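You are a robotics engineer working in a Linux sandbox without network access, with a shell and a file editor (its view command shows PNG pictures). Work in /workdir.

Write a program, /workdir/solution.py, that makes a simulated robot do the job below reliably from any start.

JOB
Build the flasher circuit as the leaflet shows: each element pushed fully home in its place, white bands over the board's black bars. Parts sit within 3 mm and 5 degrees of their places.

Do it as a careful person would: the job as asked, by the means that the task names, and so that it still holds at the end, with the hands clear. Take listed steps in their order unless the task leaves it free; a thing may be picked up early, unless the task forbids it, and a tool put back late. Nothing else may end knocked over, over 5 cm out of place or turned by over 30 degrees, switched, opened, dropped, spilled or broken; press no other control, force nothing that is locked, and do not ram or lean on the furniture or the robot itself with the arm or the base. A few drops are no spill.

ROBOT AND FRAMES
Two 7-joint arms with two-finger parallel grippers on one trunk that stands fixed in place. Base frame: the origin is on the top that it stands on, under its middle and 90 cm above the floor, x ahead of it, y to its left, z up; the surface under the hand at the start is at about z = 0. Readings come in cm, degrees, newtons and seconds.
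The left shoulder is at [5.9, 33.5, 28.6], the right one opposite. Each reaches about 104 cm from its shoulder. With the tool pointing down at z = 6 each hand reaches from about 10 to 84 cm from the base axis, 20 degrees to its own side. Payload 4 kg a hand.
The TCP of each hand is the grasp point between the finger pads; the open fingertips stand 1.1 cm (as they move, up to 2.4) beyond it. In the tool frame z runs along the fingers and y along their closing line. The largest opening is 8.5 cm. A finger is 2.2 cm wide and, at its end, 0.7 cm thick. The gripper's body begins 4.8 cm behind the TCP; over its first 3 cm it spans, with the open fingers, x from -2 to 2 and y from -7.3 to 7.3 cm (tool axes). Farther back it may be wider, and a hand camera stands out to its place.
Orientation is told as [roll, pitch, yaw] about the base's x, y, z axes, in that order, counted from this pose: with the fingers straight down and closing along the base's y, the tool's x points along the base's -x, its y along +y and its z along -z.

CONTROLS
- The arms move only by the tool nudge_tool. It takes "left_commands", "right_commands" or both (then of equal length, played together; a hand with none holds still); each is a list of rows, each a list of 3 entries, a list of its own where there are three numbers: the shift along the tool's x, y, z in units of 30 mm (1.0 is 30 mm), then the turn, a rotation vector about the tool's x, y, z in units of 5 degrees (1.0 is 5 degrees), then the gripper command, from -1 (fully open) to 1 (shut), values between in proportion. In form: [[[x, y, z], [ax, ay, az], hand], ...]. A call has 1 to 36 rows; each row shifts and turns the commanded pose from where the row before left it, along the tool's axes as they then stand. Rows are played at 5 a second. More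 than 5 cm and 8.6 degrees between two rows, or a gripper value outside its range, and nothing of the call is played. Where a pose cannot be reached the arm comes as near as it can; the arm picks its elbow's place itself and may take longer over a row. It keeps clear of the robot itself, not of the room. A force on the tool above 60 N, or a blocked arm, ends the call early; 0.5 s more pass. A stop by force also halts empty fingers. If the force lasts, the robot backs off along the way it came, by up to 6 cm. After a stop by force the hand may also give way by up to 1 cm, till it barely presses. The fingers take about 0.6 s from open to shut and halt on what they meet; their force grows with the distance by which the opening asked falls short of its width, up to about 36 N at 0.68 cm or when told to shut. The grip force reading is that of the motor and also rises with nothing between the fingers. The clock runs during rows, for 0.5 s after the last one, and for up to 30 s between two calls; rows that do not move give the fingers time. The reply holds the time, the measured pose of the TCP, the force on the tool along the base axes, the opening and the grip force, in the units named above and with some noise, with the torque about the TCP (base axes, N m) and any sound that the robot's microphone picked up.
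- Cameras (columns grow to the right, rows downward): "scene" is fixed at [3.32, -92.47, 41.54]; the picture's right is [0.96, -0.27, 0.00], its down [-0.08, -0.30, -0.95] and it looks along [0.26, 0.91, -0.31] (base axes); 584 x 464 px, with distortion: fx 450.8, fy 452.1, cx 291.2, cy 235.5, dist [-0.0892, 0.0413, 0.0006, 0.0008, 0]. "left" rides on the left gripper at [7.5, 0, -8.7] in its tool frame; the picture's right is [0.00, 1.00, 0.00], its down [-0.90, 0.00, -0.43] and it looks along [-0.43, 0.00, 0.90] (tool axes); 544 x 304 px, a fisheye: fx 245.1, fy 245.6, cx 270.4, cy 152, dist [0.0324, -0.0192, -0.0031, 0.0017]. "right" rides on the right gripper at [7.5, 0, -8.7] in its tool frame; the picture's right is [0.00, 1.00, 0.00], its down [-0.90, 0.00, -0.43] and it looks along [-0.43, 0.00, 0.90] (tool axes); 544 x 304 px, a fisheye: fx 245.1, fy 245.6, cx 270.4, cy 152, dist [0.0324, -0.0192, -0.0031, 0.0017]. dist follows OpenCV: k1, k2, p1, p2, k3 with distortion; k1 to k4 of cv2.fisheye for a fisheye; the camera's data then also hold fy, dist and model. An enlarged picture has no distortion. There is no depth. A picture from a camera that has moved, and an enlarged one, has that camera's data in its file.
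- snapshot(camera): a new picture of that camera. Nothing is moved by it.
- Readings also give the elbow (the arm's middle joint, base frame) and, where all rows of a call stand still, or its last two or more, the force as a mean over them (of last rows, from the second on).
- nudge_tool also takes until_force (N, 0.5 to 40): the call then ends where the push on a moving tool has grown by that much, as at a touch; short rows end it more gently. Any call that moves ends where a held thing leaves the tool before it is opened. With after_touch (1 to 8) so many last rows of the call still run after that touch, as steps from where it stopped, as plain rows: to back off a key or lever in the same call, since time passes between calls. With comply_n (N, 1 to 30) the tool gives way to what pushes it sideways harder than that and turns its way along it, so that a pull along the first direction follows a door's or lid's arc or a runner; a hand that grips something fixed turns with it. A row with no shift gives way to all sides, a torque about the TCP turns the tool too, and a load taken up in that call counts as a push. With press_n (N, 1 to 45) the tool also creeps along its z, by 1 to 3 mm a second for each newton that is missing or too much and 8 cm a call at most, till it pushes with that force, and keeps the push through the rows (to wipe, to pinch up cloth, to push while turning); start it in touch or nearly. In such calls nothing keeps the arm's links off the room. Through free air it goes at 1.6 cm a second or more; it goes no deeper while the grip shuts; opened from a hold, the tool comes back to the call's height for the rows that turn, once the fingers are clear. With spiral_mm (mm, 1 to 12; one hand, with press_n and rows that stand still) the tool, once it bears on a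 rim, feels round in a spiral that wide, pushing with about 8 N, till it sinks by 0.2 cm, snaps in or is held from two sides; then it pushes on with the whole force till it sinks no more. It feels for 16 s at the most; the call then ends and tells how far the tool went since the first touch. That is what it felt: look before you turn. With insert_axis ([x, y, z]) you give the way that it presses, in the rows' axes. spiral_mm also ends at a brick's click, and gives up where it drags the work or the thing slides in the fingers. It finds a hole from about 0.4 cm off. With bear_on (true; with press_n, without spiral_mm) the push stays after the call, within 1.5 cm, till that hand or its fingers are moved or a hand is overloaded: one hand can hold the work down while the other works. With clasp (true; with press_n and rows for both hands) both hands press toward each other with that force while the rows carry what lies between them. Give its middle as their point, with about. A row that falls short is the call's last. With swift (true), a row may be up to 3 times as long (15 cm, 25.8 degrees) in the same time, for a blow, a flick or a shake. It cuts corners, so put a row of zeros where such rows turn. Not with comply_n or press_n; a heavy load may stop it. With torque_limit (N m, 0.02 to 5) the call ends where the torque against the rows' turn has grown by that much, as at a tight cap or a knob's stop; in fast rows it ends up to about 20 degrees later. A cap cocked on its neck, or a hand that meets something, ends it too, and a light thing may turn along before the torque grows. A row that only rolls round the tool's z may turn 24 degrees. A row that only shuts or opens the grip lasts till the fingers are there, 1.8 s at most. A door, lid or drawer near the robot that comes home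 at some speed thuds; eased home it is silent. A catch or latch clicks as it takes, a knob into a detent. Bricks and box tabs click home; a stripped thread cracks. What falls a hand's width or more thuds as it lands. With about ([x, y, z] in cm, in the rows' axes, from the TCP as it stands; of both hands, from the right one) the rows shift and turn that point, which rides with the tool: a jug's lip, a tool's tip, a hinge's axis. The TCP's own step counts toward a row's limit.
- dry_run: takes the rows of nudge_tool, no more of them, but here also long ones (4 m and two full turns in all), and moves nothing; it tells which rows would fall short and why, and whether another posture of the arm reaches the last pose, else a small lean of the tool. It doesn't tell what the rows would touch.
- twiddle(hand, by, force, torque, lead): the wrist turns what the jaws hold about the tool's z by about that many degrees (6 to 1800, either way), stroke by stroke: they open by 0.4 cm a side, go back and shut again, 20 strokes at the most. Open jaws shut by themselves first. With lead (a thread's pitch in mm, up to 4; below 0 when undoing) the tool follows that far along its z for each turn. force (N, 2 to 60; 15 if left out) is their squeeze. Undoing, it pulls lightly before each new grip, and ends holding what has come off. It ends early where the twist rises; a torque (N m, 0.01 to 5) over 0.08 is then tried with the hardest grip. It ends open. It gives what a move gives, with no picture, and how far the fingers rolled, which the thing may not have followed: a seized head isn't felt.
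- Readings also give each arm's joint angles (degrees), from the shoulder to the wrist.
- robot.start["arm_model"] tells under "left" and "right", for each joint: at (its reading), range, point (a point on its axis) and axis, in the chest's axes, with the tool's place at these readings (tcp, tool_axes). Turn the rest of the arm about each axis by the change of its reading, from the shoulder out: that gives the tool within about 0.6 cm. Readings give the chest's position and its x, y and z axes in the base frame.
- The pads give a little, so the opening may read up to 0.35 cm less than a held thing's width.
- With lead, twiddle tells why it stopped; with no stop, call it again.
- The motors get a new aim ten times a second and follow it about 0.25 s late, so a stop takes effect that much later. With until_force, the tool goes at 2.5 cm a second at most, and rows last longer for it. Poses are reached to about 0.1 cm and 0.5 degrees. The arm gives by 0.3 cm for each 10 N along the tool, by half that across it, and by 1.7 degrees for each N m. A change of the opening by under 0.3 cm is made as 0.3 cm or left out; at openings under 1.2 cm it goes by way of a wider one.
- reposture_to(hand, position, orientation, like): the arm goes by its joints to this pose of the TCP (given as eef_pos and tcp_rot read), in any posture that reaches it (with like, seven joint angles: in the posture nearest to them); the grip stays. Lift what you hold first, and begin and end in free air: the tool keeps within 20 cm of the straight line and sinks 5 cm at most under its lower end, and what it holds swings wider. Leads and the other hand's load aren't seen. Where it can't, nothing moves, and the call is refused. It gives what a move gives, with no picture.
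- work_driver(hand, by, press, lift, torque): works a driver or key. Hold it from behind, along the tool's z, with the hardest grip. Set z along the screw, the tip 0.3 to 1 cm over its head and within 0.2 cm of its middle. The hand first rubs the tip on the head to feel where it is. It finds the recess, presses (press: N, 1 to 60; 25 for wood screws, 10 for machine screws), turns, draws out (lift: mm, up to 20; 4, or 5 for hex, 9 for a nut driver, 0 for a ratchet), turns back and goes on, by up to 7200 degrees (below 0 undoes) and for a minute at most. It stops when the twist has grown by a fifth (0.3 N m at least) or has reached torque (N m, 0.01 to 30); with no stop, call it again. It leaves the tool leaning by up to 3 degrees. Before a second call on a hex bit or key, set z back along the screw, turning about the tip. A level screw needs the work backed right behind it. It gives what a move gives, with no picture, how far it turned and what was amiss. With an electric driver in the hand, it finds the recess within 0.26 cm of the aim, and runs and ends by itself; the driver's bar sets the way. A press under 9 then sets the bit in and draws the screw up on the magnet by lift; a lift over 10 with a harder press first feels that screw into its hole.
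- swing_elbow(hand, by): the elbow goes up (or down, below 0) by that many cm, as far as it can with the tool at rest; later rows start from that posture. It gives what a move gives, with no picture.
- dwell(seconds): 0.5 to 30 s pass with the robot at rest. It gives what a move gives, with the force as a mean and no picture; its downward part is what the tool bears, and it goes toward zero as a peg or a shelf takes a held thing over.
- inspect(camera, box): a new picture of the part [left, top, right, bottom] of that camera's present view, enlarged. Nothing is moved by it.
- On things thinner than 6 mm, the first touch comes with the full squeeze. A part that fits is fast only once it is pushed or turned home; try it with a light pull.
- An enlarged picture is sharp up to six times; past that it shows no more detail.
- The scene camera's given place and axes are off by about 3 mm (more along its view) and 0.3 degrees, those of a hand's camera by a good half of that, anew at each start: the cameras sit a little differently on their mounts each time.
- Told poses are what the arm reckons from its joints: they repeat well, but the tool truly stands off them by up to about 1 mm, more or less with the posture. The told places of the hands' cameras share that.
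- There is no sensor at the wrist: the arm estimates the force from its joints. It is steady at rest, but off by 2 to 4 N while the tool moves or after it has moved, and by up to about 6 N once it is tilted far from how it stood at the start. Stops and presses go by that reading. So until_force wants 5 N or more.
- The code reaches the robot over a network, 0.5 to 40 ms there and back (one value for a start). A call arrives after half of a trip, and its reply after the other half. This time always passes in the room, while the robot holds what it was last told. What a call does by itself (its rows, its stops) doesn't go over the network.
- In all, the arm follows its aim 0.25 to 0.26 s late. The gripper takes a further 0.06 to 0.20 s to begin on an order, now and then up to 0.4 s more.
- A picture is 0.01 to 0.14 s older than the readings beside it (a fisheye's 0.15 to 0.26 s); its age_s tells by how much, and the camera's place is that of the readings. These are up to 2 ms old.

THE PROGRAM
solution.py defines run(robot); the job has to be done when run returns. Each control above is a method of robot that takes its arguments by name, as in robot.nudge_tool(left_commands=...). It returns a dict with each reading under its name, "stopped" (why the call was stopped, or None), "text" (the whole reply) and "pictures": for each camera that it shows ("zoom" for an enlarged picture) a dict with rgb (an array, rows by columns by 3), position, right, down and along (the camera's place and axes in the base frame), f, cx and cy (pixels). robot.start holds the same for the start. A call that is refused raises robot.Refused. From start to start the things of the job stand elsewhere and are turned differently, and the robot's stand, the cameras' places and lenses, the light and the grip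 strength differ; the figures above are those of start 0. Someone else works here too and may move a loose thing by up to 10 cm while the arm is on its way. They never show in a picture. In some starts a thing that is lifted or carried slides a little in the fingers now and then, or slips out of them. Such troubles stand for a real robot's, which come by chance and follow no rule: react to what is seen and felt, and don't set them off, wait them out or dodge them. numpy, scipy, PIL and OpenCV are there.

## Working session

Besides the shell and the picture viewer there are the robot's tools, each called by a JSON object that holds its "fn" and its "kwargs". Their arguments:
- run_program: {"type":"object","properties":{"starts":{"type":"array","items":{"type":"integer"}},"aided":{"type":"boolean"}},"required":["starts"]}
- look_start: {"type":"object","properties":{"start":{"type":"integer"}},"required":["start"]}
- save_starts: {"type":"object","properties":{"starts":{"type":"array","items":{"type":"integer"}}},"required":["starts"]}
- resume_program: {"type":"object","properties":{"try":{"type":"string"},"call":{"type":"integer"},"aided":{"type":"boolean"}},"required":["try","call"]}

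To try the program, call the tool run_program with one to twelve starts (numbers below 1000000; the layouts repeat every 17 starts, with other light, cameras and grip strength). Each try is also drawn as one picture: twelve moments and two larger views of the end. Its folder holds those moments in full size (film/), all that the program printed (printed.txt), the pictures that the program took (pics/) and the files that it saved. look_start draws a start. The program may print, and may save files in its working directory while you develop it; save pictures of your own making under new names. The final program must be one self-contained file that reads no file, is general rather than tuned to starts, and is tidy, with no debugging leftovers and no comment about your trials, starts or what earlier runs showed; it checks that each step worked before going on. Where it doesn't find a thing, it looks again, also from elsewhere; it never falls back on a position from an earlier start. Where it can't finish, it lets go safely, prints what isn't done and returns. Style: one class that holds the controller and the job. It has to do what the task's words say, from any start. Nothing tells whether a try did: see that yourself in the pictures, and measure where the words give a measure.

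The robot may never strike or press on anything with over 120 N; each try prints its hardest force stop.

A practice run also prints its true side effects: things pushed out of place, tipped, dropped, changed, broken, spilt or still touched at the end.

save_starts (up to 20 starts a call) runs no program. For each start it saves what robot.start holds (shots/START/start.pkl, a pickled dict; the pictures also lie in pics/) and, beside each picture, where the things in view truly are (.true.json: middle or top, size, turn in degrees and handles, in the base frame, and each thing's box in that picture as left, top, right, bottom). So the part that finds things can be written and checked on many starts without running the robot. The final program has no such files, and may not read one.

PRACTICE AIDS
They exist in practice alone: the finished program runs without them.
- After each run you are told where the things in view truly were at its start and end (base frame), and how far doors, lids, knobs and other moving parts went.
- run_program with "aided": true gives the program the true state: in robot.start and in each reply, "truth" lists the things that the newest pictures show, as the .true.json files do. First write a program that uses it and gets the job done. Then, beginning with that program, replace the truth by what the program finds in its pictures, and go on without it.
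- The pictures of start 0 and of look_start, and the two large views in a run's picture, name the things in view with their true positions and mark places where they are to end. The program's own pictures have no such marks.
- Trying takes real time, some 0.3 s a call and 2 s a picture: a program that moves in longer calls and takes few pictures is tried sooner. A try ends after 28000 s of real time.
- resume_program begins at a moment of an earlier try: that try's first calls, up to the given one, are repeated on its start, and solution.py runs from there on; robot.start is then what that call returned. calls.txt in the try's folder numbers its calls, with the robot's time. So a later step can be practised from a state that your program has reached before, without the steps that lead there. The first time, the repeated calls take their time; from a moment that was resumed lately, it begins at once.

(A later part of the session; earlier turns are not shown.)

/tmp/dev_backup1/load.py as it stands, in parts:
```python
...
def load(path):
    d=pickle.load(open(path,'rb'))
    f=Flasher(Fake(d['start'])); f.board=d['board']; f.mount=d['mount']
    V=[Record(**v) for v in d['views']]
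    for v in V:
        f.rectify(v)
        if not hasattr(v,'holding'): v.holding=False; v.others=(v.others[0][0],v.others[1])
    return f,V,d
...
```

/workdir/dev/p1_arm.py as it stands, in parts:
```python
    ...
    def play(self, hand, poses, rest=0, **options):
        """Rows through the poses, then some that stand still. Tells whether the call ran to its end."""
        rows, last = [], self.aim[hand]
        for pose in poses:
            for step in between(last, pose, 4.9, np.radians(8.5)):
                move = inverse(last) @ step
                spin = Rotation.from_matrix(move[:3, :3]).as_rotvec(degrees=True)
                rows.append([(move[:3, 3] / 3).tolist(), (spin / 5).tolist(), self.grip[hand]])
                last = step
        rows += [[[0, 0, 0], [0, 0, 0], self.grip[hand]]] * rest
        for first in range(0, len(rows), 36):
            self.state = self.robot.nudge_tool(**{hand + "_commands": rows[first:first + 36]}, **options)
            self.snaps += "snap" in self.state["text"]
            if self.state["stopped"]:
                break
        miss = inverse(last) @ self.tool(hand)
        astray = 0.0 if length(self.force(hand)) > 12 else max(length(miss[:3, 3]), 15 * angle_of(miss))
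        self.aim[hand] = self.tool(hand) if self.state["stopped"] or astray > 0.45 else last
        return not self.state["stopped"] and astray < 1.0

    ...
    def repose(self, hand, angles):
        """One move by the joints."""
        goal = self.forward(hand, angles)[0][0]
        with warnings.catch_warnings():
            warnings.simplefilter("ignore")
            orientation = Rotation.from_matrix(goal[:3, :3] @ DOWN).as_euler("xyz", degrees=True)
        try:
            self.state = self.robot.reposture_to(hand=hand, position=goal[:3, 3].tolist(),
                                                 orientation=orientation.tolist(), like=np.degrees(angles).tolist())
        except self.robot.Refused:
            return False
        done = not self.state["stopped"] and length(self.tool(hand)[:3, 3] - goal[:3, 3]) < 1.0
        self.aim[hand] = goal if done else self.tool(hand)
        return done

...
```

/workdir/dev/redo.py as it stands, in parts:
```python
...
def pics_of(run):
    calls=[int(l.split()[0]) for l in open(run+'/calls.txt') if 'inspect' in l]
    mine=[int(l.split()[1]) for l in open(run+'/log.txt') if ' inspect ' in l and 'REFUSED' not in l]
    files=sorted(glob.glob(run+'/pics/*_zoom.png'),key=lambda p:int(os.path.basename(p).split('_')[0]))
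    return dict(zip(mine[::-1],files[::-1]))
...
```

View /tmp/end_views2.png

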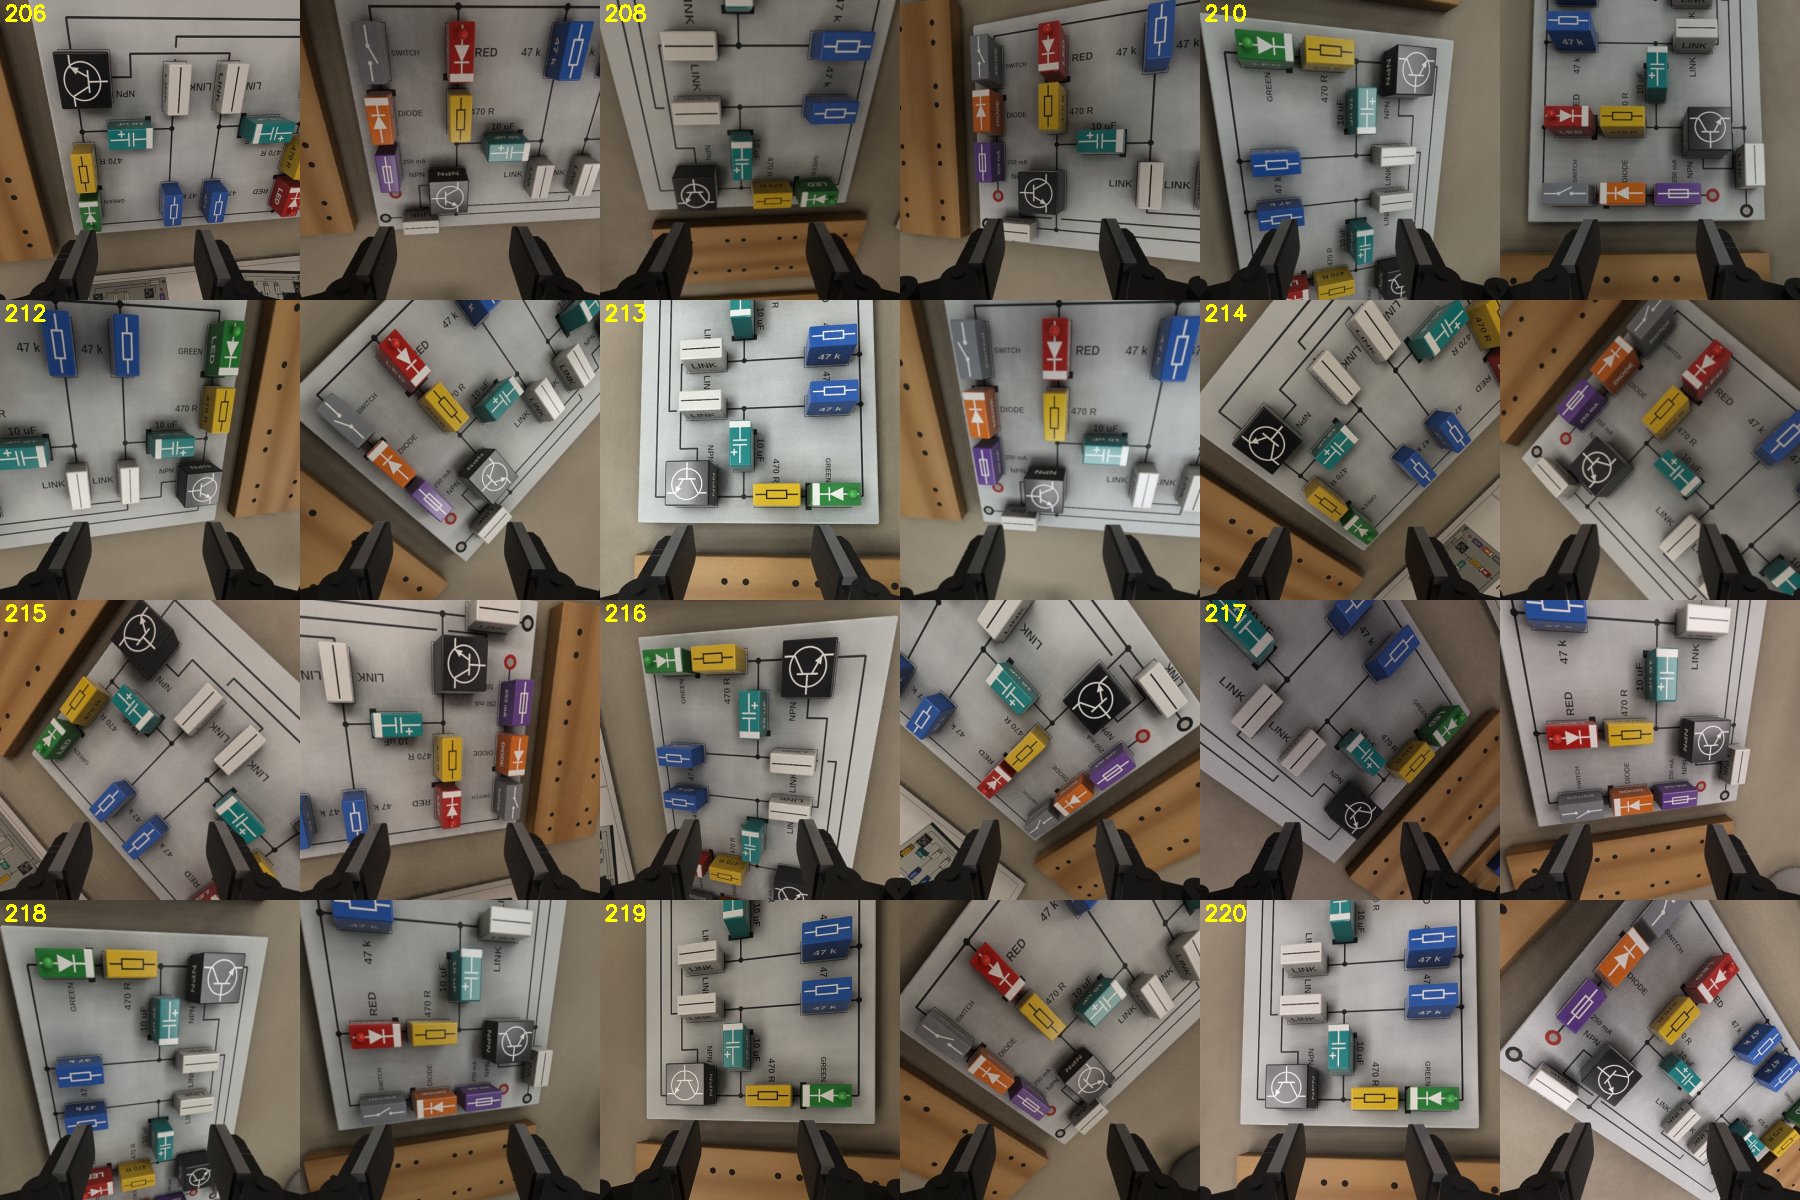

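{"fn": "run_program", "kwargs": {"starts": [51000,51001,51003,51005,51007,734512,90023,412363,620002,888009,305010,77716]}}

```text
start 51000: the program ran to its end; ended at 1400 s after 828 calls; force stops 0; side effects: none; picture: runs/022_start51000/film.png
truly, at the start (base frame, cm): plug-in transistor middle [42.3, 24.6, 2.0], turned -122.0 degrees; plug-in transistor middle [58.7, -33.3, 2.0], turned 161.0 degrees; plug-in capacitor middle [18.4, 28.4, 0.9], turned -51.0 degrees; plug-in capacitor middle [39.0, -36.5, 0.9], turned -82.0 degrees; yellow resistor middle [16.9, 7.2, 0.9], turned -44.0 degrees; yellow resistor middle [48.1, -37.6, 0.9], turned -136.0 degrees; blue resistor middle [54.8, 23.0, 0.9], turned 91.0 degrees; blue resistor middle [17.9, -12.7, 0.9], turned 60.0 degrees; red lamp module middle [16.5, -5.3, 0.9], turned 171.0 degrees; green lamp module middle [16.1, -21.2, 0.9], turned -131.0 degrees; bridging plug middle [24.0, -34.1, 2.2], turned 131.0 degrees; bridging plug middle [49.4, -8.0, 0.9], turned -38.0 degrees; bridging plug middle [9.6, 15.7, 0.9], turned 46.0 degrees; plug-in fuse middle [36.6, 28.3, 0.9], turned -96.0 degrees; plug-in diode middle [51.4, -26.2, 0.9], turned -79.0 degrees; plug-in switch middle [28.5, 30.7, 0.9], turned 22.0 degrees
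truly, at the end (base frame, cm): plug-in transistor middle [29.7, -18.7, 3.0], turned -90.0 degrees; plug-in transistor middle [29.7, 1.5, 3.0], turned -90.0 degrees; plug-in capacitor middle [33.9, -3.6, 3.0], turned -90.0 degrees; plug-in capacitor middle [33.9, -15.6, 3.0], turned 90.0 degrees; yellow resistor middle [36.7, -19.7, 3.0], turned 0.0 degrees; yellow resistor middle [36.7, 0.5, 3.0], turned 0.0 degrees; blue resistor middle [41.1, -11.8, 3.0], turned -180.0 degrees; blue resistor middle [41.1, -7.4, 3.0], turned -180.0 degrees; red lamp module middle [41.1, 0.5, 3.3], turned -180.0 degrees; green lamp module middle [41.1, -19.7, 3.3], turned -180.0 degrees; bridging plug middle [30.5, -7.4, 2.7], turned -180.0 degrees; bridging plug middle [30.5, -11.8, 2.7], turned -180.0 degrees; bridging plug middle [25.9, 4.3, 2.7], turned 90.0 degrees; plug-in fuse middle [32.3, 6.7, 3.0], turned -180.0 degrees; plug-in diode middle [36.7, 6.7, 3.0], turned 0.0 degrees; plug-in switch middle [41.1, 6.7, 3.0], turned 0.0 degrees
The capacitor is not home (gone) and is set anew.

start 51001: the program ran to its end; ended at 1219 s after 740 calls; force stops 0; side effects: none; picture: runs/022_start51001/film.png
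truly, at the start (base frame, cm): plug-in transistor middle [57.7, 22.1, 2.0], turned -31.0 degrees; plug-in transistor middle [46.0, -33.4, 2.5], turned 4.0 degrees; plug-in capacitor middle [28.4, 31.7, 0.9], turned -154.0 degrees; plug-in capacitor middle [49.0, -19.3, 0.9], turned 104.0 degrees; yellow resistor middle [49.9, -7.9, 0.9], turned -52.0 degrees; yellow resistor middle [57.2, -36.6, 0.9], turned -165.0 degrees; blue resistor middle [15.6, -2.5, 0.9], turned -106.0 degrees; blue resistor middle [19.7, -9.7, 0.9], turned -2.0 degrees; red lamp module middle [14.4, 24.9, 0.9], turned 100.0 degrees; green lamp module middle [11.0, -14.7, 0.9], turned -52.0 degrees; bridging plug middle [20.7, -21.6, 0.9], turned -107.0 degrees; bridging plug middle [39.8, -33.9, 2.2], turned 4.0 degrees; bridging plug middle [15.4, 3.7, 0.9], turned 28.0 degrees; plug-in fuse middle [48.7, 27.7, 0.9], turned -89.0 degrees; plug-in diode middle [11.5, -22.4, 0.9], turned -84.0 degrees; plug-in switch middle [48.9, 0.9, 0.9], turned -6.0 degrees
truly, at the end (base frame, cm): plug-in transistor middle [29.7, -18.7, 3.0], turned -90.0 degrees; plug-in transistor middle [29.7, 1.5, 3.0], turned -90.0 degrees; plug-in capacitor middle [33.9, -3.6, 3.0], turned -90.0 degrees; plug-in capacitor middle [33.9, -15.6, 3.0], turned 90.0 degrees; yellow resistor middle [36.7, -19.7, 3.0], turned 0.0 degrees; yellow resistor middle [36.7, 0.5, 3.0], turned 0.0 degrees; blue resistor middle [41.1, -11.8, 3.0], turned 0.0 degrees; blue resistor middle [41.1, -7.4, 3.0], turned 180.0 degrees; red lamp module middle [41.1, 0.5, 3.3], turned 180.0 degrees; green lamp module middle [41.1, -19.7, 3.3], turned 180.0 degrees; bridging plug middle [30.5, -11.8, 2.7], turned 180.0 degrees;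 bridging plug middle [30.5, -7.4, 2.7], turned 0.0 degrees; bridging plug middle [25.9, 4.3, 2.7], turned 90.0 degrees; plug-in fuse middle [32.3, 6.7, 3.0], turned -180.0 degrees; plug-in diode middle [36.7, 6.7, 3.0], turned 0.0 degrees; plug-in switch middle [41.1, 6.7, 3.0], turned 180.0 degrees

start 51003: the program ran to its end; ended at 1405 s after 835 calls; force stops 0; side effects: none; picture: runs/022_start51003/film.png
truly, at the start (base frame, cm): plug-in transistor middle [47.4, 32.2, 2.0], turned 75.0 degrees; plug-in transistor middle [17.6, -27.7, 2.0], turned -171.0 degrees; plug-in capacitor middle [44.2, 25.5, 0.9], turned 37.0 degrees; plug-in capacitor middle [33.1, -27.1, 2.5], turned 0.0 degrees; yellow resistor middle [15.0, 28.4, 0.9], turned 44.0 degrees; yellow resistor middle [18.4, -35.0, 0.9], turned 96.0 degrees; blue resistor middle [16.9, 0.4, 0.9], turned 104.0 degrees; blue resistor middle [53.3, -35.5, 0.9], turned 10.0 degrees; red lamp module middle [12.8, 15.8, 0.9], turned 38.0 degrees; green lamp module middle [42.9, -36.7, 0.9], turned 86.0 degrees; bridging plug middle [15.5, -19.5, 0.9], turned -72.0 degrees; bridging plug middle [34.2, -36.4, 0.9], turned -176.0 degrees; bridging plug middle [28.5, 27.4, 0.9], turned 168.0 degrees; plug-in fuse middle [39.1, 13.8, 2.5], turned 2.0 degrees; plug-in diode middle [17.2, -6.9, 0.9], turned -127.0 degrees; plug-in switch middle [45.3, 14.0, 2.5], turned 1.0 degrees
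truly, at the end (base frame, cm): plug-in transistor middle [29.7, 1.5, 3.0], turned -90.0 degrees; plug-in transistor middle [29.7, -18.7, 3.0], turned -90.0 degrees; plug-in capacitor middle [33.9, -3.6, 3.0], turned -90.0 degrees; plug-in capacitor middle [33.9, -15.6, 3.0], turned 90.0 degrees; yellow resistor middle [36.7, 0.5, 3.0], turned 180.0 degrees; yellow resistor middle [36.7, -19.7, 3.0], turned 0.0 degrees; blue resistor middle [41.1, -11.8, 3.0], turned 0.0 degrees; blue resistor middle [41.1, -7.4, 3.0], turned 0.0 degrees; red lamp module middle [41.1, 0.5, 3.3], turned 180.0 degrees; green lamp module middle [41.1, -19.7, 3.3], turned 180.0 degrees; bridging plug middle [25.9, 4.3, 2.7], turned 90.0 degrees; bridging plug middle [30.5, -7.4, 2.7], turned 0.0 degrees; bridging plug middle [30.5, -11.8, 2.7], turned 0.0 degrees; plug-in fuse middle [32.3, 6.7, 3.0], turned 0.0 degrees; plug-in diode middle [36.7, 6.7, 3.0], turned 0.0 degrees; plug-in switch middle [41.1, 6.7, 3.0], turned 0.0 degrees
The left hand missed the transistor and tries again.
The transistor slipped out of the left hand and is looked for.

start 51005: the program ran to its end; ended at 1419 s after 849 calls; force stops 0; side effects: none; picture: runs/022_start51005/film.png
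truly, at the start (base frame, cm): plug-in transistor middle [45.5, 34.3, 2.5], turned 0.0 degrees; plug-in transistor middle [56.3, -16.5, 2.0], turned 93.0 degrees; plug-in capacitor middle [39.5, 39.2, 0.9], turned 160.0 degrees; plug-in capacitor middle [29.6, -21.7, 0.9], turned -173.0 degrees; yellow resistor middle [11.7, 24.8, 0.9], turned 26.0 degrees; yellow resistor middle [48.7, 17.1, 0.9], turned 119.0 degrees; blue resistor middle [14.7, 31.3, 0.9], turned 85.0 degrees; blue resistor middle [50.7, 1.2, 0.9], turned -94.0 degrees; red lamp module middle [38.4, 47.2, 0.9], turned -136.0 degrees; green lamp module middle [17.6, -20.3, 0.9], turned -74.0 degrees; bridging plug middle [16.4, 3.0, 0.9], turned -63.0 degrees; bridging plug middle [44.9, -22.2, 0.9], turned -172.0 degrees; bridging plug middle [32.3, 39.7, 0.9], turned -36.0 degrees; plug-in fuse middle [50.3, 23.9, 0.9], turned 174.0 degrees; plug-in diode middle [50.2, -4.4, 0.9], turned -81.0 degrees; plug-in switch middle [56.9, 39.8, 0.9], turned 108.0 degrees
truly, at the end (base frame, cm): plug-in transistor middle [29.7, -3.7, 3.0], turned -90.0 degrees; plug-in transistor middle [29.7, 16.5, 3.0], turned -90.0 degrees; plug-in capacitor middle [33.9, -0.6, 3.0], turned 90.0 degrees; plug-in capacitor middle [33.9, 11.4, 3.0], turned -90.0 degrees; yellow resistor middle [36.7, -4.6, 3.0], turned 0.0 degrees; yellow resistor middle [36.7, 15.6, 3.0], turned -180.0 degrees; blue resistor middle [41.1, 7.6, 3.0], turned 0.0 degrees; blue resistor middle [41.1, 3.2, 3.0], turned -180.0 degrees; red lamp module middle [41.1, 15.6, 3.3], turned -180.0 degrees; green lamp module middle [41.1, -4.6, 3.3], turned -180.0 degrees; bridging plug middle [25.9, 19.3, 2.7], turned 90.0 degrees; bridging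 plug middle [30.5, 7.6, 2.7], turned -180.0 degrees; bridging plug middle [30.5, 3.2, 2.7], turned 0.0 degrees; plug-in fuse middle [32.3, 21.7, 3.0], turned 180.0 degrees; plug-in diode middle [36.7, 21.7, 3.0], turned 0.0 degrees; plug-in switch middle [41.1, 21.7, 3.0], turned -180.0 degrees
The yellow resistor slipped out of the right hand and is looked for.

start 51007: the program ran to its end; ended at 1267 s after 748 calls; force stops 0; side effects: none; picture: runs/022_start51007/film.png
truly, at the start (base frame, cm): plug-in transistor middle [23.2, 28.5, 2.0], turned -68.0 degrees; plug-in transistor middle [45.5, -32.3, 2.5], turned 0.0 degrees; plug-in capacitor middle [54.4, 24.6, 0.9], turned 106.0 degrees; plug-in capacitor middle [17.2, -33.3, 0.9], turned 143.0 degrees; yellow resistor middle [19.7, 21.8, 0.9], turned 13.0 degrees; yellow resistor middle [19.6, -5.7, 0.9], turned 27.0 degrees; blue resistor middle [49.0, -4.3, 0.9], turned 83.0 degrees; blue resistor middle [37.1, -37.2, 0.9], turned -2.0 degrees; red lamp module middle [12.5, 9.4, 0.9], turned -151.0 degrees; green lamp module middle [49.7, -20.4, 0.9], turned 65.0 degrees; bridging plug middle [11.4, -11.4, 0.9], turned 52.0 degrees; bridging plug middle [54.9, -33.9, 0.9], turned 28.0 degrees; bridging plug middle [37.6, 27.4, 0.9], turned -49.0 degrees; plug-in fuse middle [13.3, -5.3, 0.9], turned 95.0 degrees; plug-in diode middle [49.7, -12.8, 0.9], turned 19.0 degrees; plug-in switch middle [17.1, 1.4, 0.9], turned -64.0 degrees
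truly, at the end (base frame, cm): plug-in transistor middle [29.7, 1.5, 3.0], turned -90.0 degrees; plug-in transistor middle [29.7, -18.7, 3.0], turned -90.0 degrees; plug-in capacitor middle [33.9, -3.7, 3.1], turned -90.0 degrees; plug-in capacitor middle [33.9, -15.6, 3.0], turned 90.0 degrees; yellow resistor middle [36.7, -19.7, 3.0], turned 0.0 degrees; yellow resistor middle [36.7, 0.5, 3.0], turned 180.0 degrees; blue resistor middle [41.1, -7.4, 3.0], turned 0.0 degrees; blue resistor middle [41.1, -11.8, 3.0], turned 0.0 degrees; red lamp module middle [41.1, 0.5, 3.3], turned 180.0 degrees; green lamp module middle [41.1, -19.7, 3.3], turned 180.0 degrees; bridging plug middle [30.5, -11.8, 2.7], turned 180.0 degrees; bridging plug middle [25.9, 4.3, 2.7], turned 90.0 degrees; bridging plug middle [30.5, -7.4, 2.7], turned 180.0 degrees; plug-in fuse middle [32.3, 6.7, 3.0], turned 180.0 degrees; plug-in diode middle [36.7, 6.7, 3.0], turned 0.0 degrees; plug-in switch middle [41.1, 6.7, 3.0], turned 0.0 degrees

start 734512: the program ran to its end; ended at 1085 s after 668 calls; force stops 0; side effects: none; picture: runs/022_start734512/film.png
truly, at the start (base frame, cm): plug-in transistor middle [12.0, 14.9, 2.0], turned 34.0 degrees; plug-in transistor middle [49.5, -26.9, 2.0], turned 84.0 degrees; plug-in capacitor middle [49.8, 37.8, 0.9], turned -101.0 degrees; plug-in capacitor middle [4.7, -14.5, 0.9], turned -22.0 degrees; yellow resistor middle [8.7, 23.5, 0.9], turned -115.0 degrees; yellow resistor middle [40.5, -17.1, 2.5], turned 0.0 degrees; blue resistor middle [42.0, 40.3, 0.9], turned -74.0 degrees; blue resistor middle [12.2, -14.5, 0.9], turned -71.0 degrees; red lamp module middle [14.2, -1.5, 0.9], turned -72.0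 degrees; green lamp module middle [28.1, -22.3, 2.8], turned 0.0 degrees; bridging plug middle [21.9, -17.1, 2.2], turned 0.0 degrees; bridging plug middle [11.5, -22.6, 0.9], turned -72.0 degrees; bridging plug middle [9.9, 8.3, 0.9], turned -2.0 degrees; plug-in fuse middle [33.9, 37.6, 0.9], turned 76.0 degrees; plug-in diode middle [15.1, -8.3, 0.9], turned -95.0 degrees; plug-in switch middle [44.6, 9.9, 0.9], turned 65.0 degrees
truly, at the end (base frame, cm): plug-in transistor middle [24.7, -8.7, 3.0], turned -90.0 degrees; plug-in transistor middle [24.7, 11.5, 3.0], turned -90.0 degrees; plug-in capacitor middle [28.9, -5.6, 3.0], turned 90.0 degrees; plug-in capacitor middle [28.9, 6.4, 3.0], turned -90.0 degrees; yellow resistor middle [31.7, -9.7, 3.0], turned 0.0 degrees; yellow resistor middle [31.7, 10.5, 3.0], turned 0.0 degrees; blue resistor middle [36.1, -1.8, 3.0], turned 180.0 degrees; blue resistor middle [36.1, 2.6, 3.0], turned 180.0 degrees; red lamp module middle [36.1, 10.5, 3.3], turned 180.0 degrees; green lamp module middle [36.1, -9.7, 3.3], turned 180.0 degrees; bridging plug middle [25.5, 2.6, 2.7], turned 0.0 degrees; bridging plug middle [20.9, 14.3, 2.7], turned 90.0 degrees; bridging plug middle [25.5, -1.8, 2.7], turned 0.0 degrees; plug-in fuse middle [27.3, 16.7, 3.0], turned 180.0 degrees; plug-in diode middle [31.7, 16.7, 3.0], turned 0.0 degrees; plug-in switch middle [36.1, 16.7, 3.0], turned 180.0 degrees

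start 90023: the program ran to its end; ended at 1296 s after 797 calls; force stops 0; side effects: none; picture: runs/022_start90023/film.png
truly, at the start (base frame, cm): plug-in transistor middle [39.1, 50.3, 2.0], turned 166.0 degrees; plug-in transistor middle [43.6, -17.1, 1.9], turned -14.0 degrees; plug-in capacitor middle [48.4, 11.5, 0.9], turned -7.0 degrees; plug-in capacitor middle [58.6, -19.0, 0.9], turned 142.0 degrees; yellow resistor middle [54.9, 47.2, 0.9], turned -100.0 degrees; yellow resistor middle [48.9, -0.9, 0.9], turned 92.0 degrees; blue resistor middle [53.3, 40.5, 0.9], turned -33.0 degrees; blue resistor middle [11.9, -3.2, 0.9], turned -102.0 degrees; red lamp module middle [49.1, 22.3, 0.9], turned -94.0 degrees; green lamp module middle [34.5, -16.8, 0.9], turned -97.0 degrees; bridging plug middle [14.1, 11.0, 0.9], turned -159.0 degrees; bridging plug middle [11.7, -11.2, 0.9], turned 134.0 degrees; bridging plug middle [21.7, 34.3, 0.9], turned -82.0 degrees; plug-in fuse middle [15.5, 36.8, 0.9], turned -17.0 degrees; plug-in diode middle [39.3, -7.1, 2.5], turned 0.0 degrees; plug-in switch middle [32.7, 50.0, 0.9], turned 78.0 degrees
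truly, at the end (base frame, cm): plug-in transistor middle [29.7, 21.5, 3.0], turned -90.0 degrees; plug-in transistor middle [29.7, 1.3, 3.0], turned -90.0 degrees; plug-in capacitor middle [33.9, 4.4, 3.0], turned 90.0 degrees; plug-in capacitor middle [33.9, 16.4, 3.0], turned -90.0 degrees; yellow resistor middle [36.7, 20.5, 3.0], turned 180.0 degrees; yellow resistor middle [36.7, 0.3, 3.0], turned 0.0 degrees; blue resistor middle [41.1, 8.2, 3.0], turned 180.0 degrees; blue resistor middle [41.1, 12.6, 3.0], turned 0.0 degrees; red lamp module middle [41.1, 20.5, 3.3], turned 180.0 degrees; green lamp module middle [41.1, 0.3, 3.3], turned 180.0 degrees; bridging plug middle [30.5, 12.6, 2.7], turned 0.0 degrees; bridging plug middle [25.9, 24.3, 2.7], turned 90.0 degrees; bridging plug middle [30.5, 8.2, 2.7], turned 180.0 degrees; plug-in fuse middle [32.3, 26.7, 3.0], turned 180.0 degrees; plug-in diode middle [36.7, 26.7, 3.0], turned 0.0 degrees; plug-in switch middle [41.1, 26.7, 3.0], turned 180.0 degrees

start 412363: the program ran to its end; ended at 1265 s after 775 calls; force stops 0; side effects: none; picture: runs/022_start412363/film.png
truly, at the start (base frame, cm): plug-in transistor middle [54.5, 34.5, 2.0], turned -61.0 degrees; plug-in transistor middle [45.5, -17.3, 2.5], turned 0.0 degrees; plug-in capacitor middle [49.8, 47.4, 0.9], turned 166.0 degrees; plug-in capacitor middle [55.2, -24.3, 0.9], turned -26.0 degrees; yellow resistor middle [21.8, 41.8, 0.9], turned 128.0 degrees; yellow resistor middle [13.8, -1.0, 0.9], turned 36.0 degrees; blue resistor middle [17.6, 15.4, 0.9], turned -116.0 degrees; blue resistor middle [35.7, -23.1, 0.9], turned 47.0 degrees; red lamp module middle [33.2, 41.0, 0.9], turned 75.0 degrees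; green lamp module middle [58.9, -17.6, 0.9], turned -172.0 degrees; bridging plug middle [17.1, -9.0, 0.9], turned 10.0 degrees; bridging plug middle [48.9, -6.2, 0.9], turned -50.0 degrees; bridging plug middle [9.0, 23.8, 0.9], turned -78.0 degrees; plug-in fuse middle [49.6, 24.3, 0.9], turned -21.0 degrees; plug-in diode middle [26.4, -21.7, 0.9], turned 11.0 degrees; plug-in switch middle [45.5, 29.1, 2.5], turned 0.0 degrees
truly, at the end (base frame, cm): plug-in transistor middle [29.7, -3.7, 3.0], turned -90.0 degrees; plug-in transistor middle [29.7, 16.5, 3.0], turned -90.0 degrees; plug-in capacitor middle [33.9, -0.6, 3.0], turned 90.0 degrees; plug-in capacitor middle [33.9, 11.4, 3.0], turned -90.0 degrees; yellow resistor middle [36.7, 15.5, 3.0], turned 180.0 degrees; yellow resistor middle [36.7, -4.7, 3.0], turned 0.0 degrees; blue resistor middle [41.1, 7.6, 3.0], turned 0.0 degrees; blue resistor middle [41.1, 3.2, 3.0], turned 180.0 degrees; red lamp module middle [41.1, 15.5, 3.3], turned 180.0 degrees; green lamp module middle [41.1, -4.7, 3.3], turned 180.0 degrees; bridging plug middle [30.5, 3.2, 2.7], turned 180.0 degrees; bridging plug middle [30.5, 7.6, 2.7], turned 0.0 degrees; bridging plug middle [25.9, 19.3, 2.7], turned 90.0 degrees; plug-in fuse middle [32.3, 21.7, 3.0], turned -180.0 degrees; plug-in diode middle [36.7, 21.7, 3.0], turned 0.0 degrees; plug-in switch middle [41.1, 21.7, 3.0], turned 0.0 degrees

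start 620002: the program ran to its end; ended at 1458 s after 874 calls; force stops 0; side effects: none; picture: runs/022_start620002/film.png
truly, at the start (base frame, cm): plug-in transistor middle [47.1, 42.9, 2.3], turned 48.0 degrees; plug-in transistor middle [47.8, -13.5, 2.5], turned -1.0 degrees; plug-in capacitor middle [57.6, 42.9, 0.9], turned 179.0 degrees; plug-in capacitor middle [53.2, -12.6, 0.9], turned 47.0 degrees; yellow resistor middle [26.6, 45.8, 0.9], turned -31.0 degrees; yellow resistor middle [49.6, 6.7, 0.9], turned -118.0 degrees; blue resistor middle [7.1, 19.0, 0.9], turned 92.0 degrees; blue resistor middle [18.1, 20.8, 0.9], turned 2.0 degrees; red lamp module middle [37.6, 45.6, 0.9], turned -137.0 degrees; green lamp module middle [10.1, -10.3, 0.9], turned -152.0 degrees; bridging plug middle [16.5, -7.7, 0.9], turned 101.0 degrees; bridging plug middle [41.6, -13.3, 2.2], turned -1.0 degrees; bridging plug middle [49.7, 15.5, 0.9], turned 103.0 degrees; plug-in fuse middle [15.3, 41.8, 0.9], turned -87.0 degrees; plug-in diode middle [48.9, -0.5, 0.9], turned 62.0 degrees; plug-in switch middle [31.6, 44.3, 0.9], turned 33.0 degrees
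truly, at the end (base frame, cm): plug-in transistor middle [29.7, 21.5, 3.0], turned -90.0 degrees; plug-in transistor middle [29.7, 1.3, 3.0], turned -90.0 degrees; plug-in capacitor middle [33.9, 16.4, 3.0], turned -90.0 degrees; plug-in capacitor middle [33.9, 4.4, 3.0], turned 90.0 degrees; yellow resistor middle [36.7, 20.6, 3.0], turned -180.0 degrees; yellow resistor middle [36.7, 0.4, 3.0], turned -180.0 degrees; blue resistor middle [41.1, 12.6, 3.0], turned 0.0 degrees; blue resistor middle [41.1, 8.2, 3.0], turned 0.0 degrees; red lamp module middle [41.1, 20.6, 3.3], turned -180.0 degrees; green lamp module middle [41.1, 0.4, 3.3], turned -180.0 degrees; bridging plug middle [25.9, 24.3, 2.7], turned 90.0 degrees; bridging plug middle [30.5, 12.6, 2.7], turned 0.0 degrees; bridging plug middle [30.5, 8.2, 2.7], turned -180.0 degrees; plug-in fuse middle [32.3, 26.7, 3.0], turned -180.0 degrees; plug-in diode middle [36.7, 26.7, 3.0], turned 0.0 degrees; plug-in switch middle [41.1, 26.7, 3.0], turned -180.0 degrees
The transistor did not go in and is put down for another go.
The capacitor is not home (gone) and is set anew.

start 888009: the program ran to its end; ended at 2360 s after 1348 calls; force stops 0; side effects: none; picture: runs/022_start888009/film.png
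truly, at the start (base frame, cm): plug-in transistor middle [19.6, 39.7, 2.0], turned 76.0 degrees; plug-in transistor middle [49.6, 13.8, 2.0], turned 128.0 degrees; plug-in capacitor middle [34.6, 49.9, 0.9], turned 172.0 degrees; plug-in capacitor middle [10.8, 12.0, 0.9], turned -108.0 degrees; yellow resistor middle [12.3, 23.1, 0.9], turned -124.0 degrees; yellow resistor middle [55.0, -13.2, 0.9], turned -68.0 degrees; blue resistor middle [48.8, 46.5, 0.9], turned -90.0 degrees; blue resistor middle [13.5, -9.0, 0.9], turned -160.0 degrees; red lamp module middle [48.9, 21.1, 0.9], turned -126.0 degrees; green lamp module middle [49.2, -2.5, 0.9], turned 50.0 degrees; bridging plug middle [41.1, -17.2, 0.9], turned -155.0 degrees; bridging plug middle [37.7, -3.8, 1.4], turned 0.0 degrees; bridging plug middle [19.4, 8.0, 0.9], turned 145.0 degrees; plug-in fuse middle [18.9, 26.8, 0.9], turned 75.0 degrees; plug-in diode middle [48.4, 4.1, 0.9], turned -89.0 degrees; plug-in switch middle [48.8, 30.0, 0.9], turned 82.0 degrees
truly, at the end (base frame, cm): plug-in transistor middle [29.7, 1.3, 3.0], turned -90.0 degrees; plug-in transistor middle [29.7, 21.5, 3.0], turned -90.0 degrees; plug-in capacitor middle [33.9, 16.4, 3.0], turned -90.0 degrees; plug-in capacitor middle [33.9, 4.4, 3.0], turned 90.0 degrees; yellow resistor middle [36.7, 20.5, 3.0], turned 180.0 degrees; yellow resistor middle [36.7, 0.3, 3.0], turned 180.0 degrees; blue resistor middle [41.1, 12.6, 3.0], turned 180.0 degrees; blue resistor middle [41.1, 8.2, 3.0], turned 180.0 degrees; red lamp module middle [41.1, 20.5, 3.3], turned 180.0 degrees; green lamp module middle [41.1, 0.3, 3.3], turned 180.0 degrees; bridging plug middle [30.5, 12.6, 2.7], turned 0.0 degrees; bridging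 plug middle [30.5, 8.2, 2.7], turned 0.0 degrees; bridging plug middle [8.8, -2.6, 1.8], turned 53.0 degrees; plug-in fuse middle [32.3, 26.7, 3.0], turned 180.0 degrees; plug-in diode middle [36.7, 26.7, 3.0], turned 0.0 degrees; plug-in switch middle [41.1, 26.7, 3.0], turned 180.0 degrees
The link slipped out of the left hand and is looked for.
Not done: the link at (-8.8, 10.8) on the board.

start 305010: the program ran to its end; ended at 1417 s after 813 calls; force stops 0; side effects: none; picture: runs/022_start305010/film.png
truly, at the start (base frame, cm): plug-in transistor middle [23.3, 32.3, 2.0], turned -56.0 degrees; plug-in transistor middle [13.6, -19.0, 1.8], turned 38.0 degrees; plug-in capacitor middle [11.8, 24.6, 0.9], turned 71.0 degrees; plug-in capacitor middle [22.9, -31.9, 0.9], turned -9.0 degrees; yellow resistor middle [7.8, 14.9, 0.9], turned -74.0 degrees; yellow resistor middle [45.4, -4.8, 0.9], turned 101.0 degrees; blue resistor middle [11.8, 2.0, 0.9], turned -13.0 degrees; blue resistor middle [47.3, -25.5, 0.9], turned -2.0 degrees; red lamp module middle [12.0, -7.7, 0.9], turned 3.0 degrees; green lamp module middle [54.5, -30.0, 0.9], turned 152.0 degrees; bridging plug middle [45.0, -13.5, 0.9], turned 101.0 degrees; bridging plug middle [31.8, -31.3, 0.9], turned 70.0 degrees; bridging plug middle [42.7, 32.9, 0.9], turned -32.0 degrees; plug-in fuse middle [14.6, 8.8, 0.9], turned 107.0 degrees; plug-in diode middle [44.2, 2.1, 0.9], turned 142.0 degrees; plug-in switch middle [44.5, 13.3, 0.9], turned -28.0 degrees
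truly, at the end (base frame, cm): plug-in transistor middle [24.7, 6.5, 3.0], turned -90.0 degrees; plug-in transistor middle [24.7, -13.7, 3.0], turned -90.0 degrees; plug-in capacitor middle [28.9, -10.6, 3.0], turned 90.0 degrees; plug-in capacitor middle [28.9, 1.4, 3.0], turned -90.0 degrees; yellow resistor middle [31.7, 5.5, 3.0], turned 0.0 degrees; yellow resistor middle [31.7, -14.7, 3.0], turned 180.0 degrees; blue resistor middle [36.1, -6.8, 3.0], turned 0.0 degrees; blue resistor middle [36.1, -2.4, 3.0], turned 180.0 degrees; red lamp module middle [36.1, 5.5, 3.3], turned 180.0 degrees; green lamp module middle [36.1, -14.7, 3.3], turned 180.0 degrees; bridging plug middle [25.5, -2.4, 2.7], turned 180.0 degrees; bridging plug middle [20.9, 9.3, 2.7], turned 90.0 degrees; bridging plug middle [25.5, -6.8, 2.7], turned 180.0 degrees; plug-in fuse middle [27.3, 11.7, 3.0], turned 0.0 degrees; plug-in diode middle [31.7, 11.7, 3.0], turned 0.0 degrees; plug-in switch middle [36.1, 11.7, 3.0], turned 0.0 degrees

start 77716: the program ran to its end; ended at 1218 s after 734 calls; force stops 0; side effects: none; picture: runs/022_start77716/film.png
truly, at the start (base frame, cm): plug-in transistor middle [51.5, 12.3, 1.8], turned 89.0 degrees; plug-in transistor middle [54.4, -33.3, 2.0], turned 96.0 degrees; plug-in capacitor middle [14.3, 3.9, 0.9], turned 66.0 degrees; plug-in capacitor middle [49.6, -20.2, 0.9], turned 62.0 degrees; yellow resistor middle [40.2, 30.0, 0.9], turned 33.0 degrees; yellow resistor middle [16.2, -10.9, 0.9], turned -83.0 degrees; blue resistor middle [21.0, 7.8, 0.9], turned -63.0 degrees; blue resistor middle [41.8, -37.0, 0.9], turned -166.0 degrees; red lamp module middle [56.7, 25.3, 0.9], turned 173.0 degrees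; green lamp module middle [18.0, -36.6, 0.9], turned 32.0 degrees; bridging plug middle [17.3, -27.4, 0.9], turned -61.0 degrees; bridging plug middle [15.1, -17.8, 0.9], turned -116.0 degrees; bridging plug middle [14.3, 24.1, 0.9], turned -144.0 degrees; plug-in fuse middle [18.2, -5.1, 0.9], turned -101.0 degrees; plug-in diode middle [49.1, -10.2, 0.9], turned 146.0 degrees; plug-in switch middle [27.7, 31.2, 0.9], turned 108.0 degrees
truly, at the end (base frame, cm): plug-in transistor middle [29.7, -18.7, 3.0], turned -90.0 degrees; plug-in transistor middle [29.7, 1.5, 3.0], turned -90.0 degrees; plug-in capacitor middle [33.9, -15.6, 3.0], turned 90.0 degrees; plug-in capacitor middle [33.9, -3.6, 3.0], turned -90.0 degrees; yellow resistor middle [36.7, 0.5, 3.0], turned 180.0 degrees; yellow resistor middle [36.7, -19.7, 3.0], turned 0.0 degrees; blue resistor middle [41.1, -7.4, 3.0], turned 0.0 degrees; blue resistor middle [41.1, -11.8, 3.0], turned 0.0 degrees; red lamp module middle [41.1, 0.5, 3.3], turned 180.0 degrees; green lamp module middle [41.1, -19.7, 3.3], turned 180.0 degrees; bridging plug middle [30.5, -11.8, 2.7], turned 180.0 degrees; bridging plug middle [30.5, -7.4, 2.7], turned 180.0 degrees; bridging plug middle [25.9, 4.3, 2.7], turned 90.0 degrees; plug-in fuse middle [32.3, 6.7, 3.0], turned 180.0 degrees; plug-in diode middle [36.7, 6.7, 3.0], turned 0.0 degrees; plug-in switch middle [41.1, 6.7, 3.0], turned 0.0 degrees
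```

```bash
cd /workdir/runs; cat > /tmp/sheet.py <<'EOF'
import sys, glob, json, cv2, numpy as np
d, a, b = sys.argv[1], int(sys.argv[2]), int(sys.argv[3]); size = int(sys.argv[4]) if len(sys.argv) > 4 else 300; per = 1800 // size
p = sorted(glob.glob(d + '/pics/*_zoom.png'), key=lambda f: int(f.split('/')[-1].split('_')[0]))
tiles = []
for f in p:
    n = int(f.split('/')[-1].split('_')[0])
    if a <= n <= b:
        t = cv2.resize(cv2.imread(f), (size, size), interpolation=cv2.INTER_AREA); j = json.load(open(f[:-4] + '.json'))
        cv2.putText(t, '%d %s' % (n, np.round(j['position']).astype(int)), (4, 16), 0, 0.5, (0, 255, 255), 1); tiles.append(t)
tiles += [np.zeros_like(tiles[0])] * (-len(tiles) % per)
cv2.imwrite('/tmp/sheet.png', np.vstack([np.hstack(tiles[i:i + per]) for i in range(0, len(tiles), per)])); print(len(tiles))
EOF
ls 022_start888009/pics/*zoom.png | sed 's/.*\///; s/_zoom.png//' | sort -n | tr '\n' ' '; echo; cat 022_start888009/pics/$(ls 022_start888009/pics | grep zoom.json | head -1) | head -c 600
```

```text
004 006 009 014 016 017 020 021 023 024 026 027 030 031 033 034 036 037 040 041 045 049 051 054 055 059 060 065 066 070 071 077 078 080 081 084 085 087 088 094 096 115 117 119 124 126 137 150 155 157 166 179 184 186 202 203 213 227 232 234 248 249 259 271 276 278 290 291 299 311 315 317 331 332 342 356 360 362 374 375 384 397 401 403 415 416 426 438 444 446 464 466 469 474 476 490 491 501 513 518 520 530 531 540 553 559 561 564 566 577 578 593 595 597 604 606 621 623 625 630 632 645 646 655 669 675 677 688 689 699 711 715 717 731 734 736 740 742 745 747 749 753 755 759 761 763 768 770 773 775 777 781 783 786 788 791 796 798 801 803 805 809 811 814 816 818 824 826 830 832 834 838 840 844 846 848 851 852 854 855 859 860 866 867 870 871 874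 875 877 878 880 881 884 885 887 888 890 891 893 894 896 897 899 900 902 903 905 906 910 912 916 918 920 924 926 929 931 933 937 939 950 951 960 972 976 978 989 990 999 1012 1016 1018 1032 1033 1041 1054 1057 1059 1061 1063 1065 1067 1071 1073 1076 1078 1080 1084 1086 1089 1091 1093 1097 1099 1103 1105 1107 1111 1113 1116 1118 1120 1124 1126 1129 1131 1133 1137 1139 1142 1144 1146 1151 1153 1156 1158 1160 1164 1166 1169 1171 1173 1177 1179 1182 1184 1186 1190 1192 1195 1197 1199 1204 1206 1209 1211 1213 1217 1219 1224 1226 1228 1231 1233 1235 1237 1239 1242 1246 1248 1251 1253 1256 1262 1264 1268 1270 1272 1276 1278 1280 1282 1284 1288 1290 1292 1294 1296 1300 1302 1304 1306 1308 1312 1314 1317 1319 1321 1326 1328 1333 1335 1337 1341 1343 1346 1348 1350 1354 1356 1359 1361 1363 1367 1369 1372 1374 1376 1380 1382 1386 1388 1390 1394 1396 1399 1401 1403 1406 1408 1410 1412 1414 1416 
{"position": [32.87, 0.04, 46.06], "right": [-0.0015, 1.0, -0.0039], "down": [0.9685, 0.0025, 0.2494], "along": [0.2494, -0.0035, -0.9684], "f": 545.9, "cx": 268.4, "cy": 419.2, "age_s": 0.187}
```

View /workdir/runs/022_start888009/film.png

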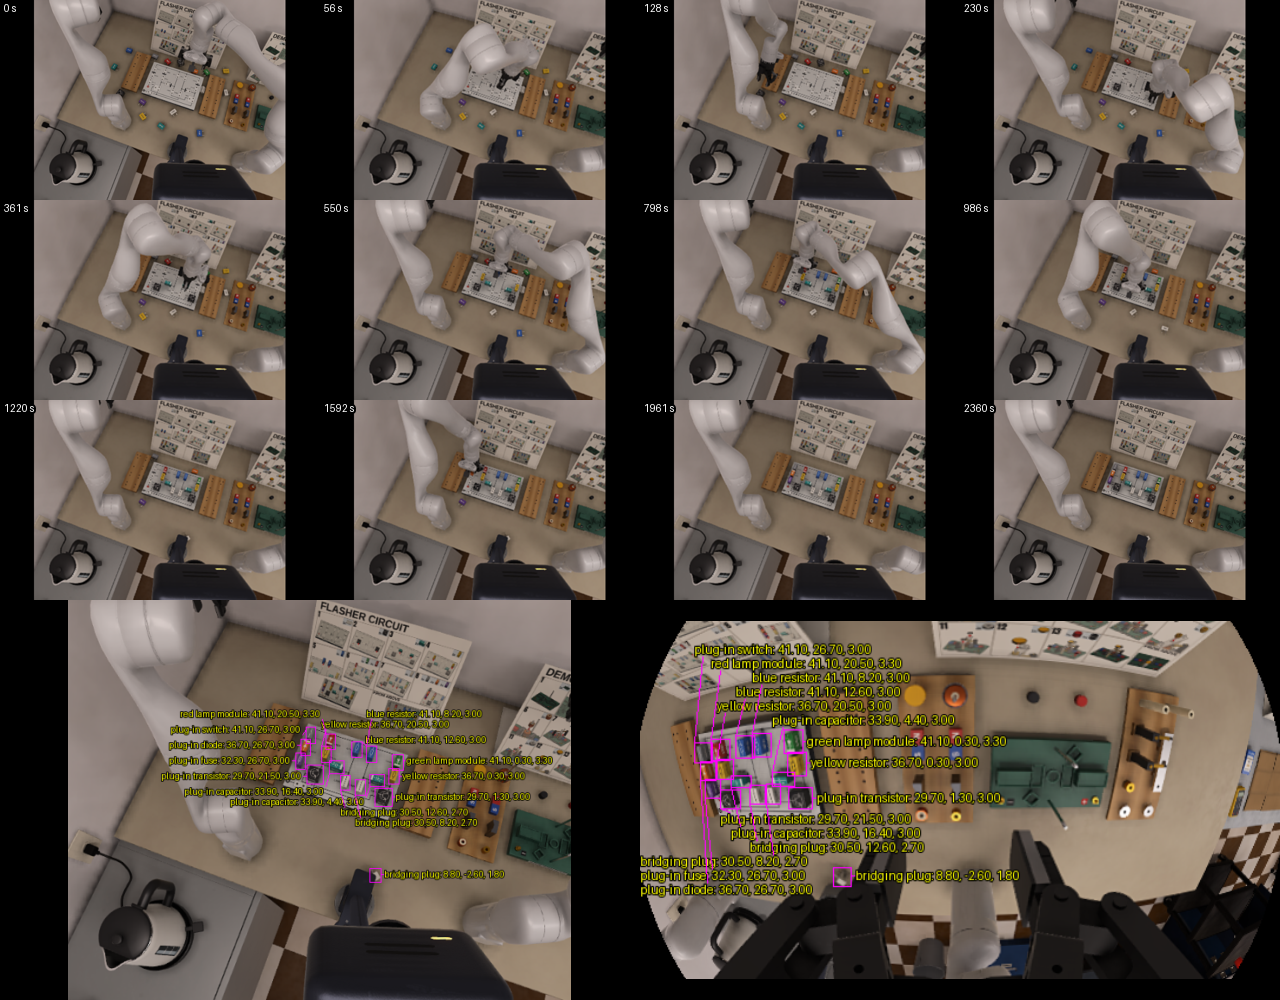

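```bash
cd /workdir/runs; python3 /tmp/sheet.py 022_start888009 711 848 225; awk '$1>=675 && $1<=720' 022_start888009/calls.txt | tr '\n' ';' | sed 's/nudge_tool/n/g; s/reposture_to/r/g; s/inspect/i/g'
```

```text
48
675 1103.1 s n;676 1103.1 s i;677 1105.9 s r;678 1107.0 s n;679 1107.0 s i;680 1109.6 s n;681 1109.6 s i;682 1115.3 s n;683 1116.4 s n;684 1121.0 s n;685 1121.0 s i;686 1122.5 s n;687 1122.5 s i;688 1128.0 s n;689 1131.6 s n;690 1131.6 s i;691 1134.6 s n;692 1134.6 s i;693 1136.4 s n;694 1136.4 s i;695 1141.4 s n;696 1142.3 s n;697 1146.8 s n;698 1146.9 s i;699 1148.4 s n;700 1148.4 s i;701 1153.9 s n;702 1157.5 s n;703 1157.5 s i;704 1159.8 s n;705 1159.8 s i;706 1162.2 s n;707 1162.3 s i;708 1168.0 s r;709 1169.2 s n;710 1170.1 s n;711 1174.6 s n;712 1174.6 s i;713 1176.1 s n;714 1176.2 s i;715 1181.7 s n;716 1185.2 s n;717 1185.2 s i;718 1186.8 s n;719 1186.8 s i;720 1189.6 s n;
```

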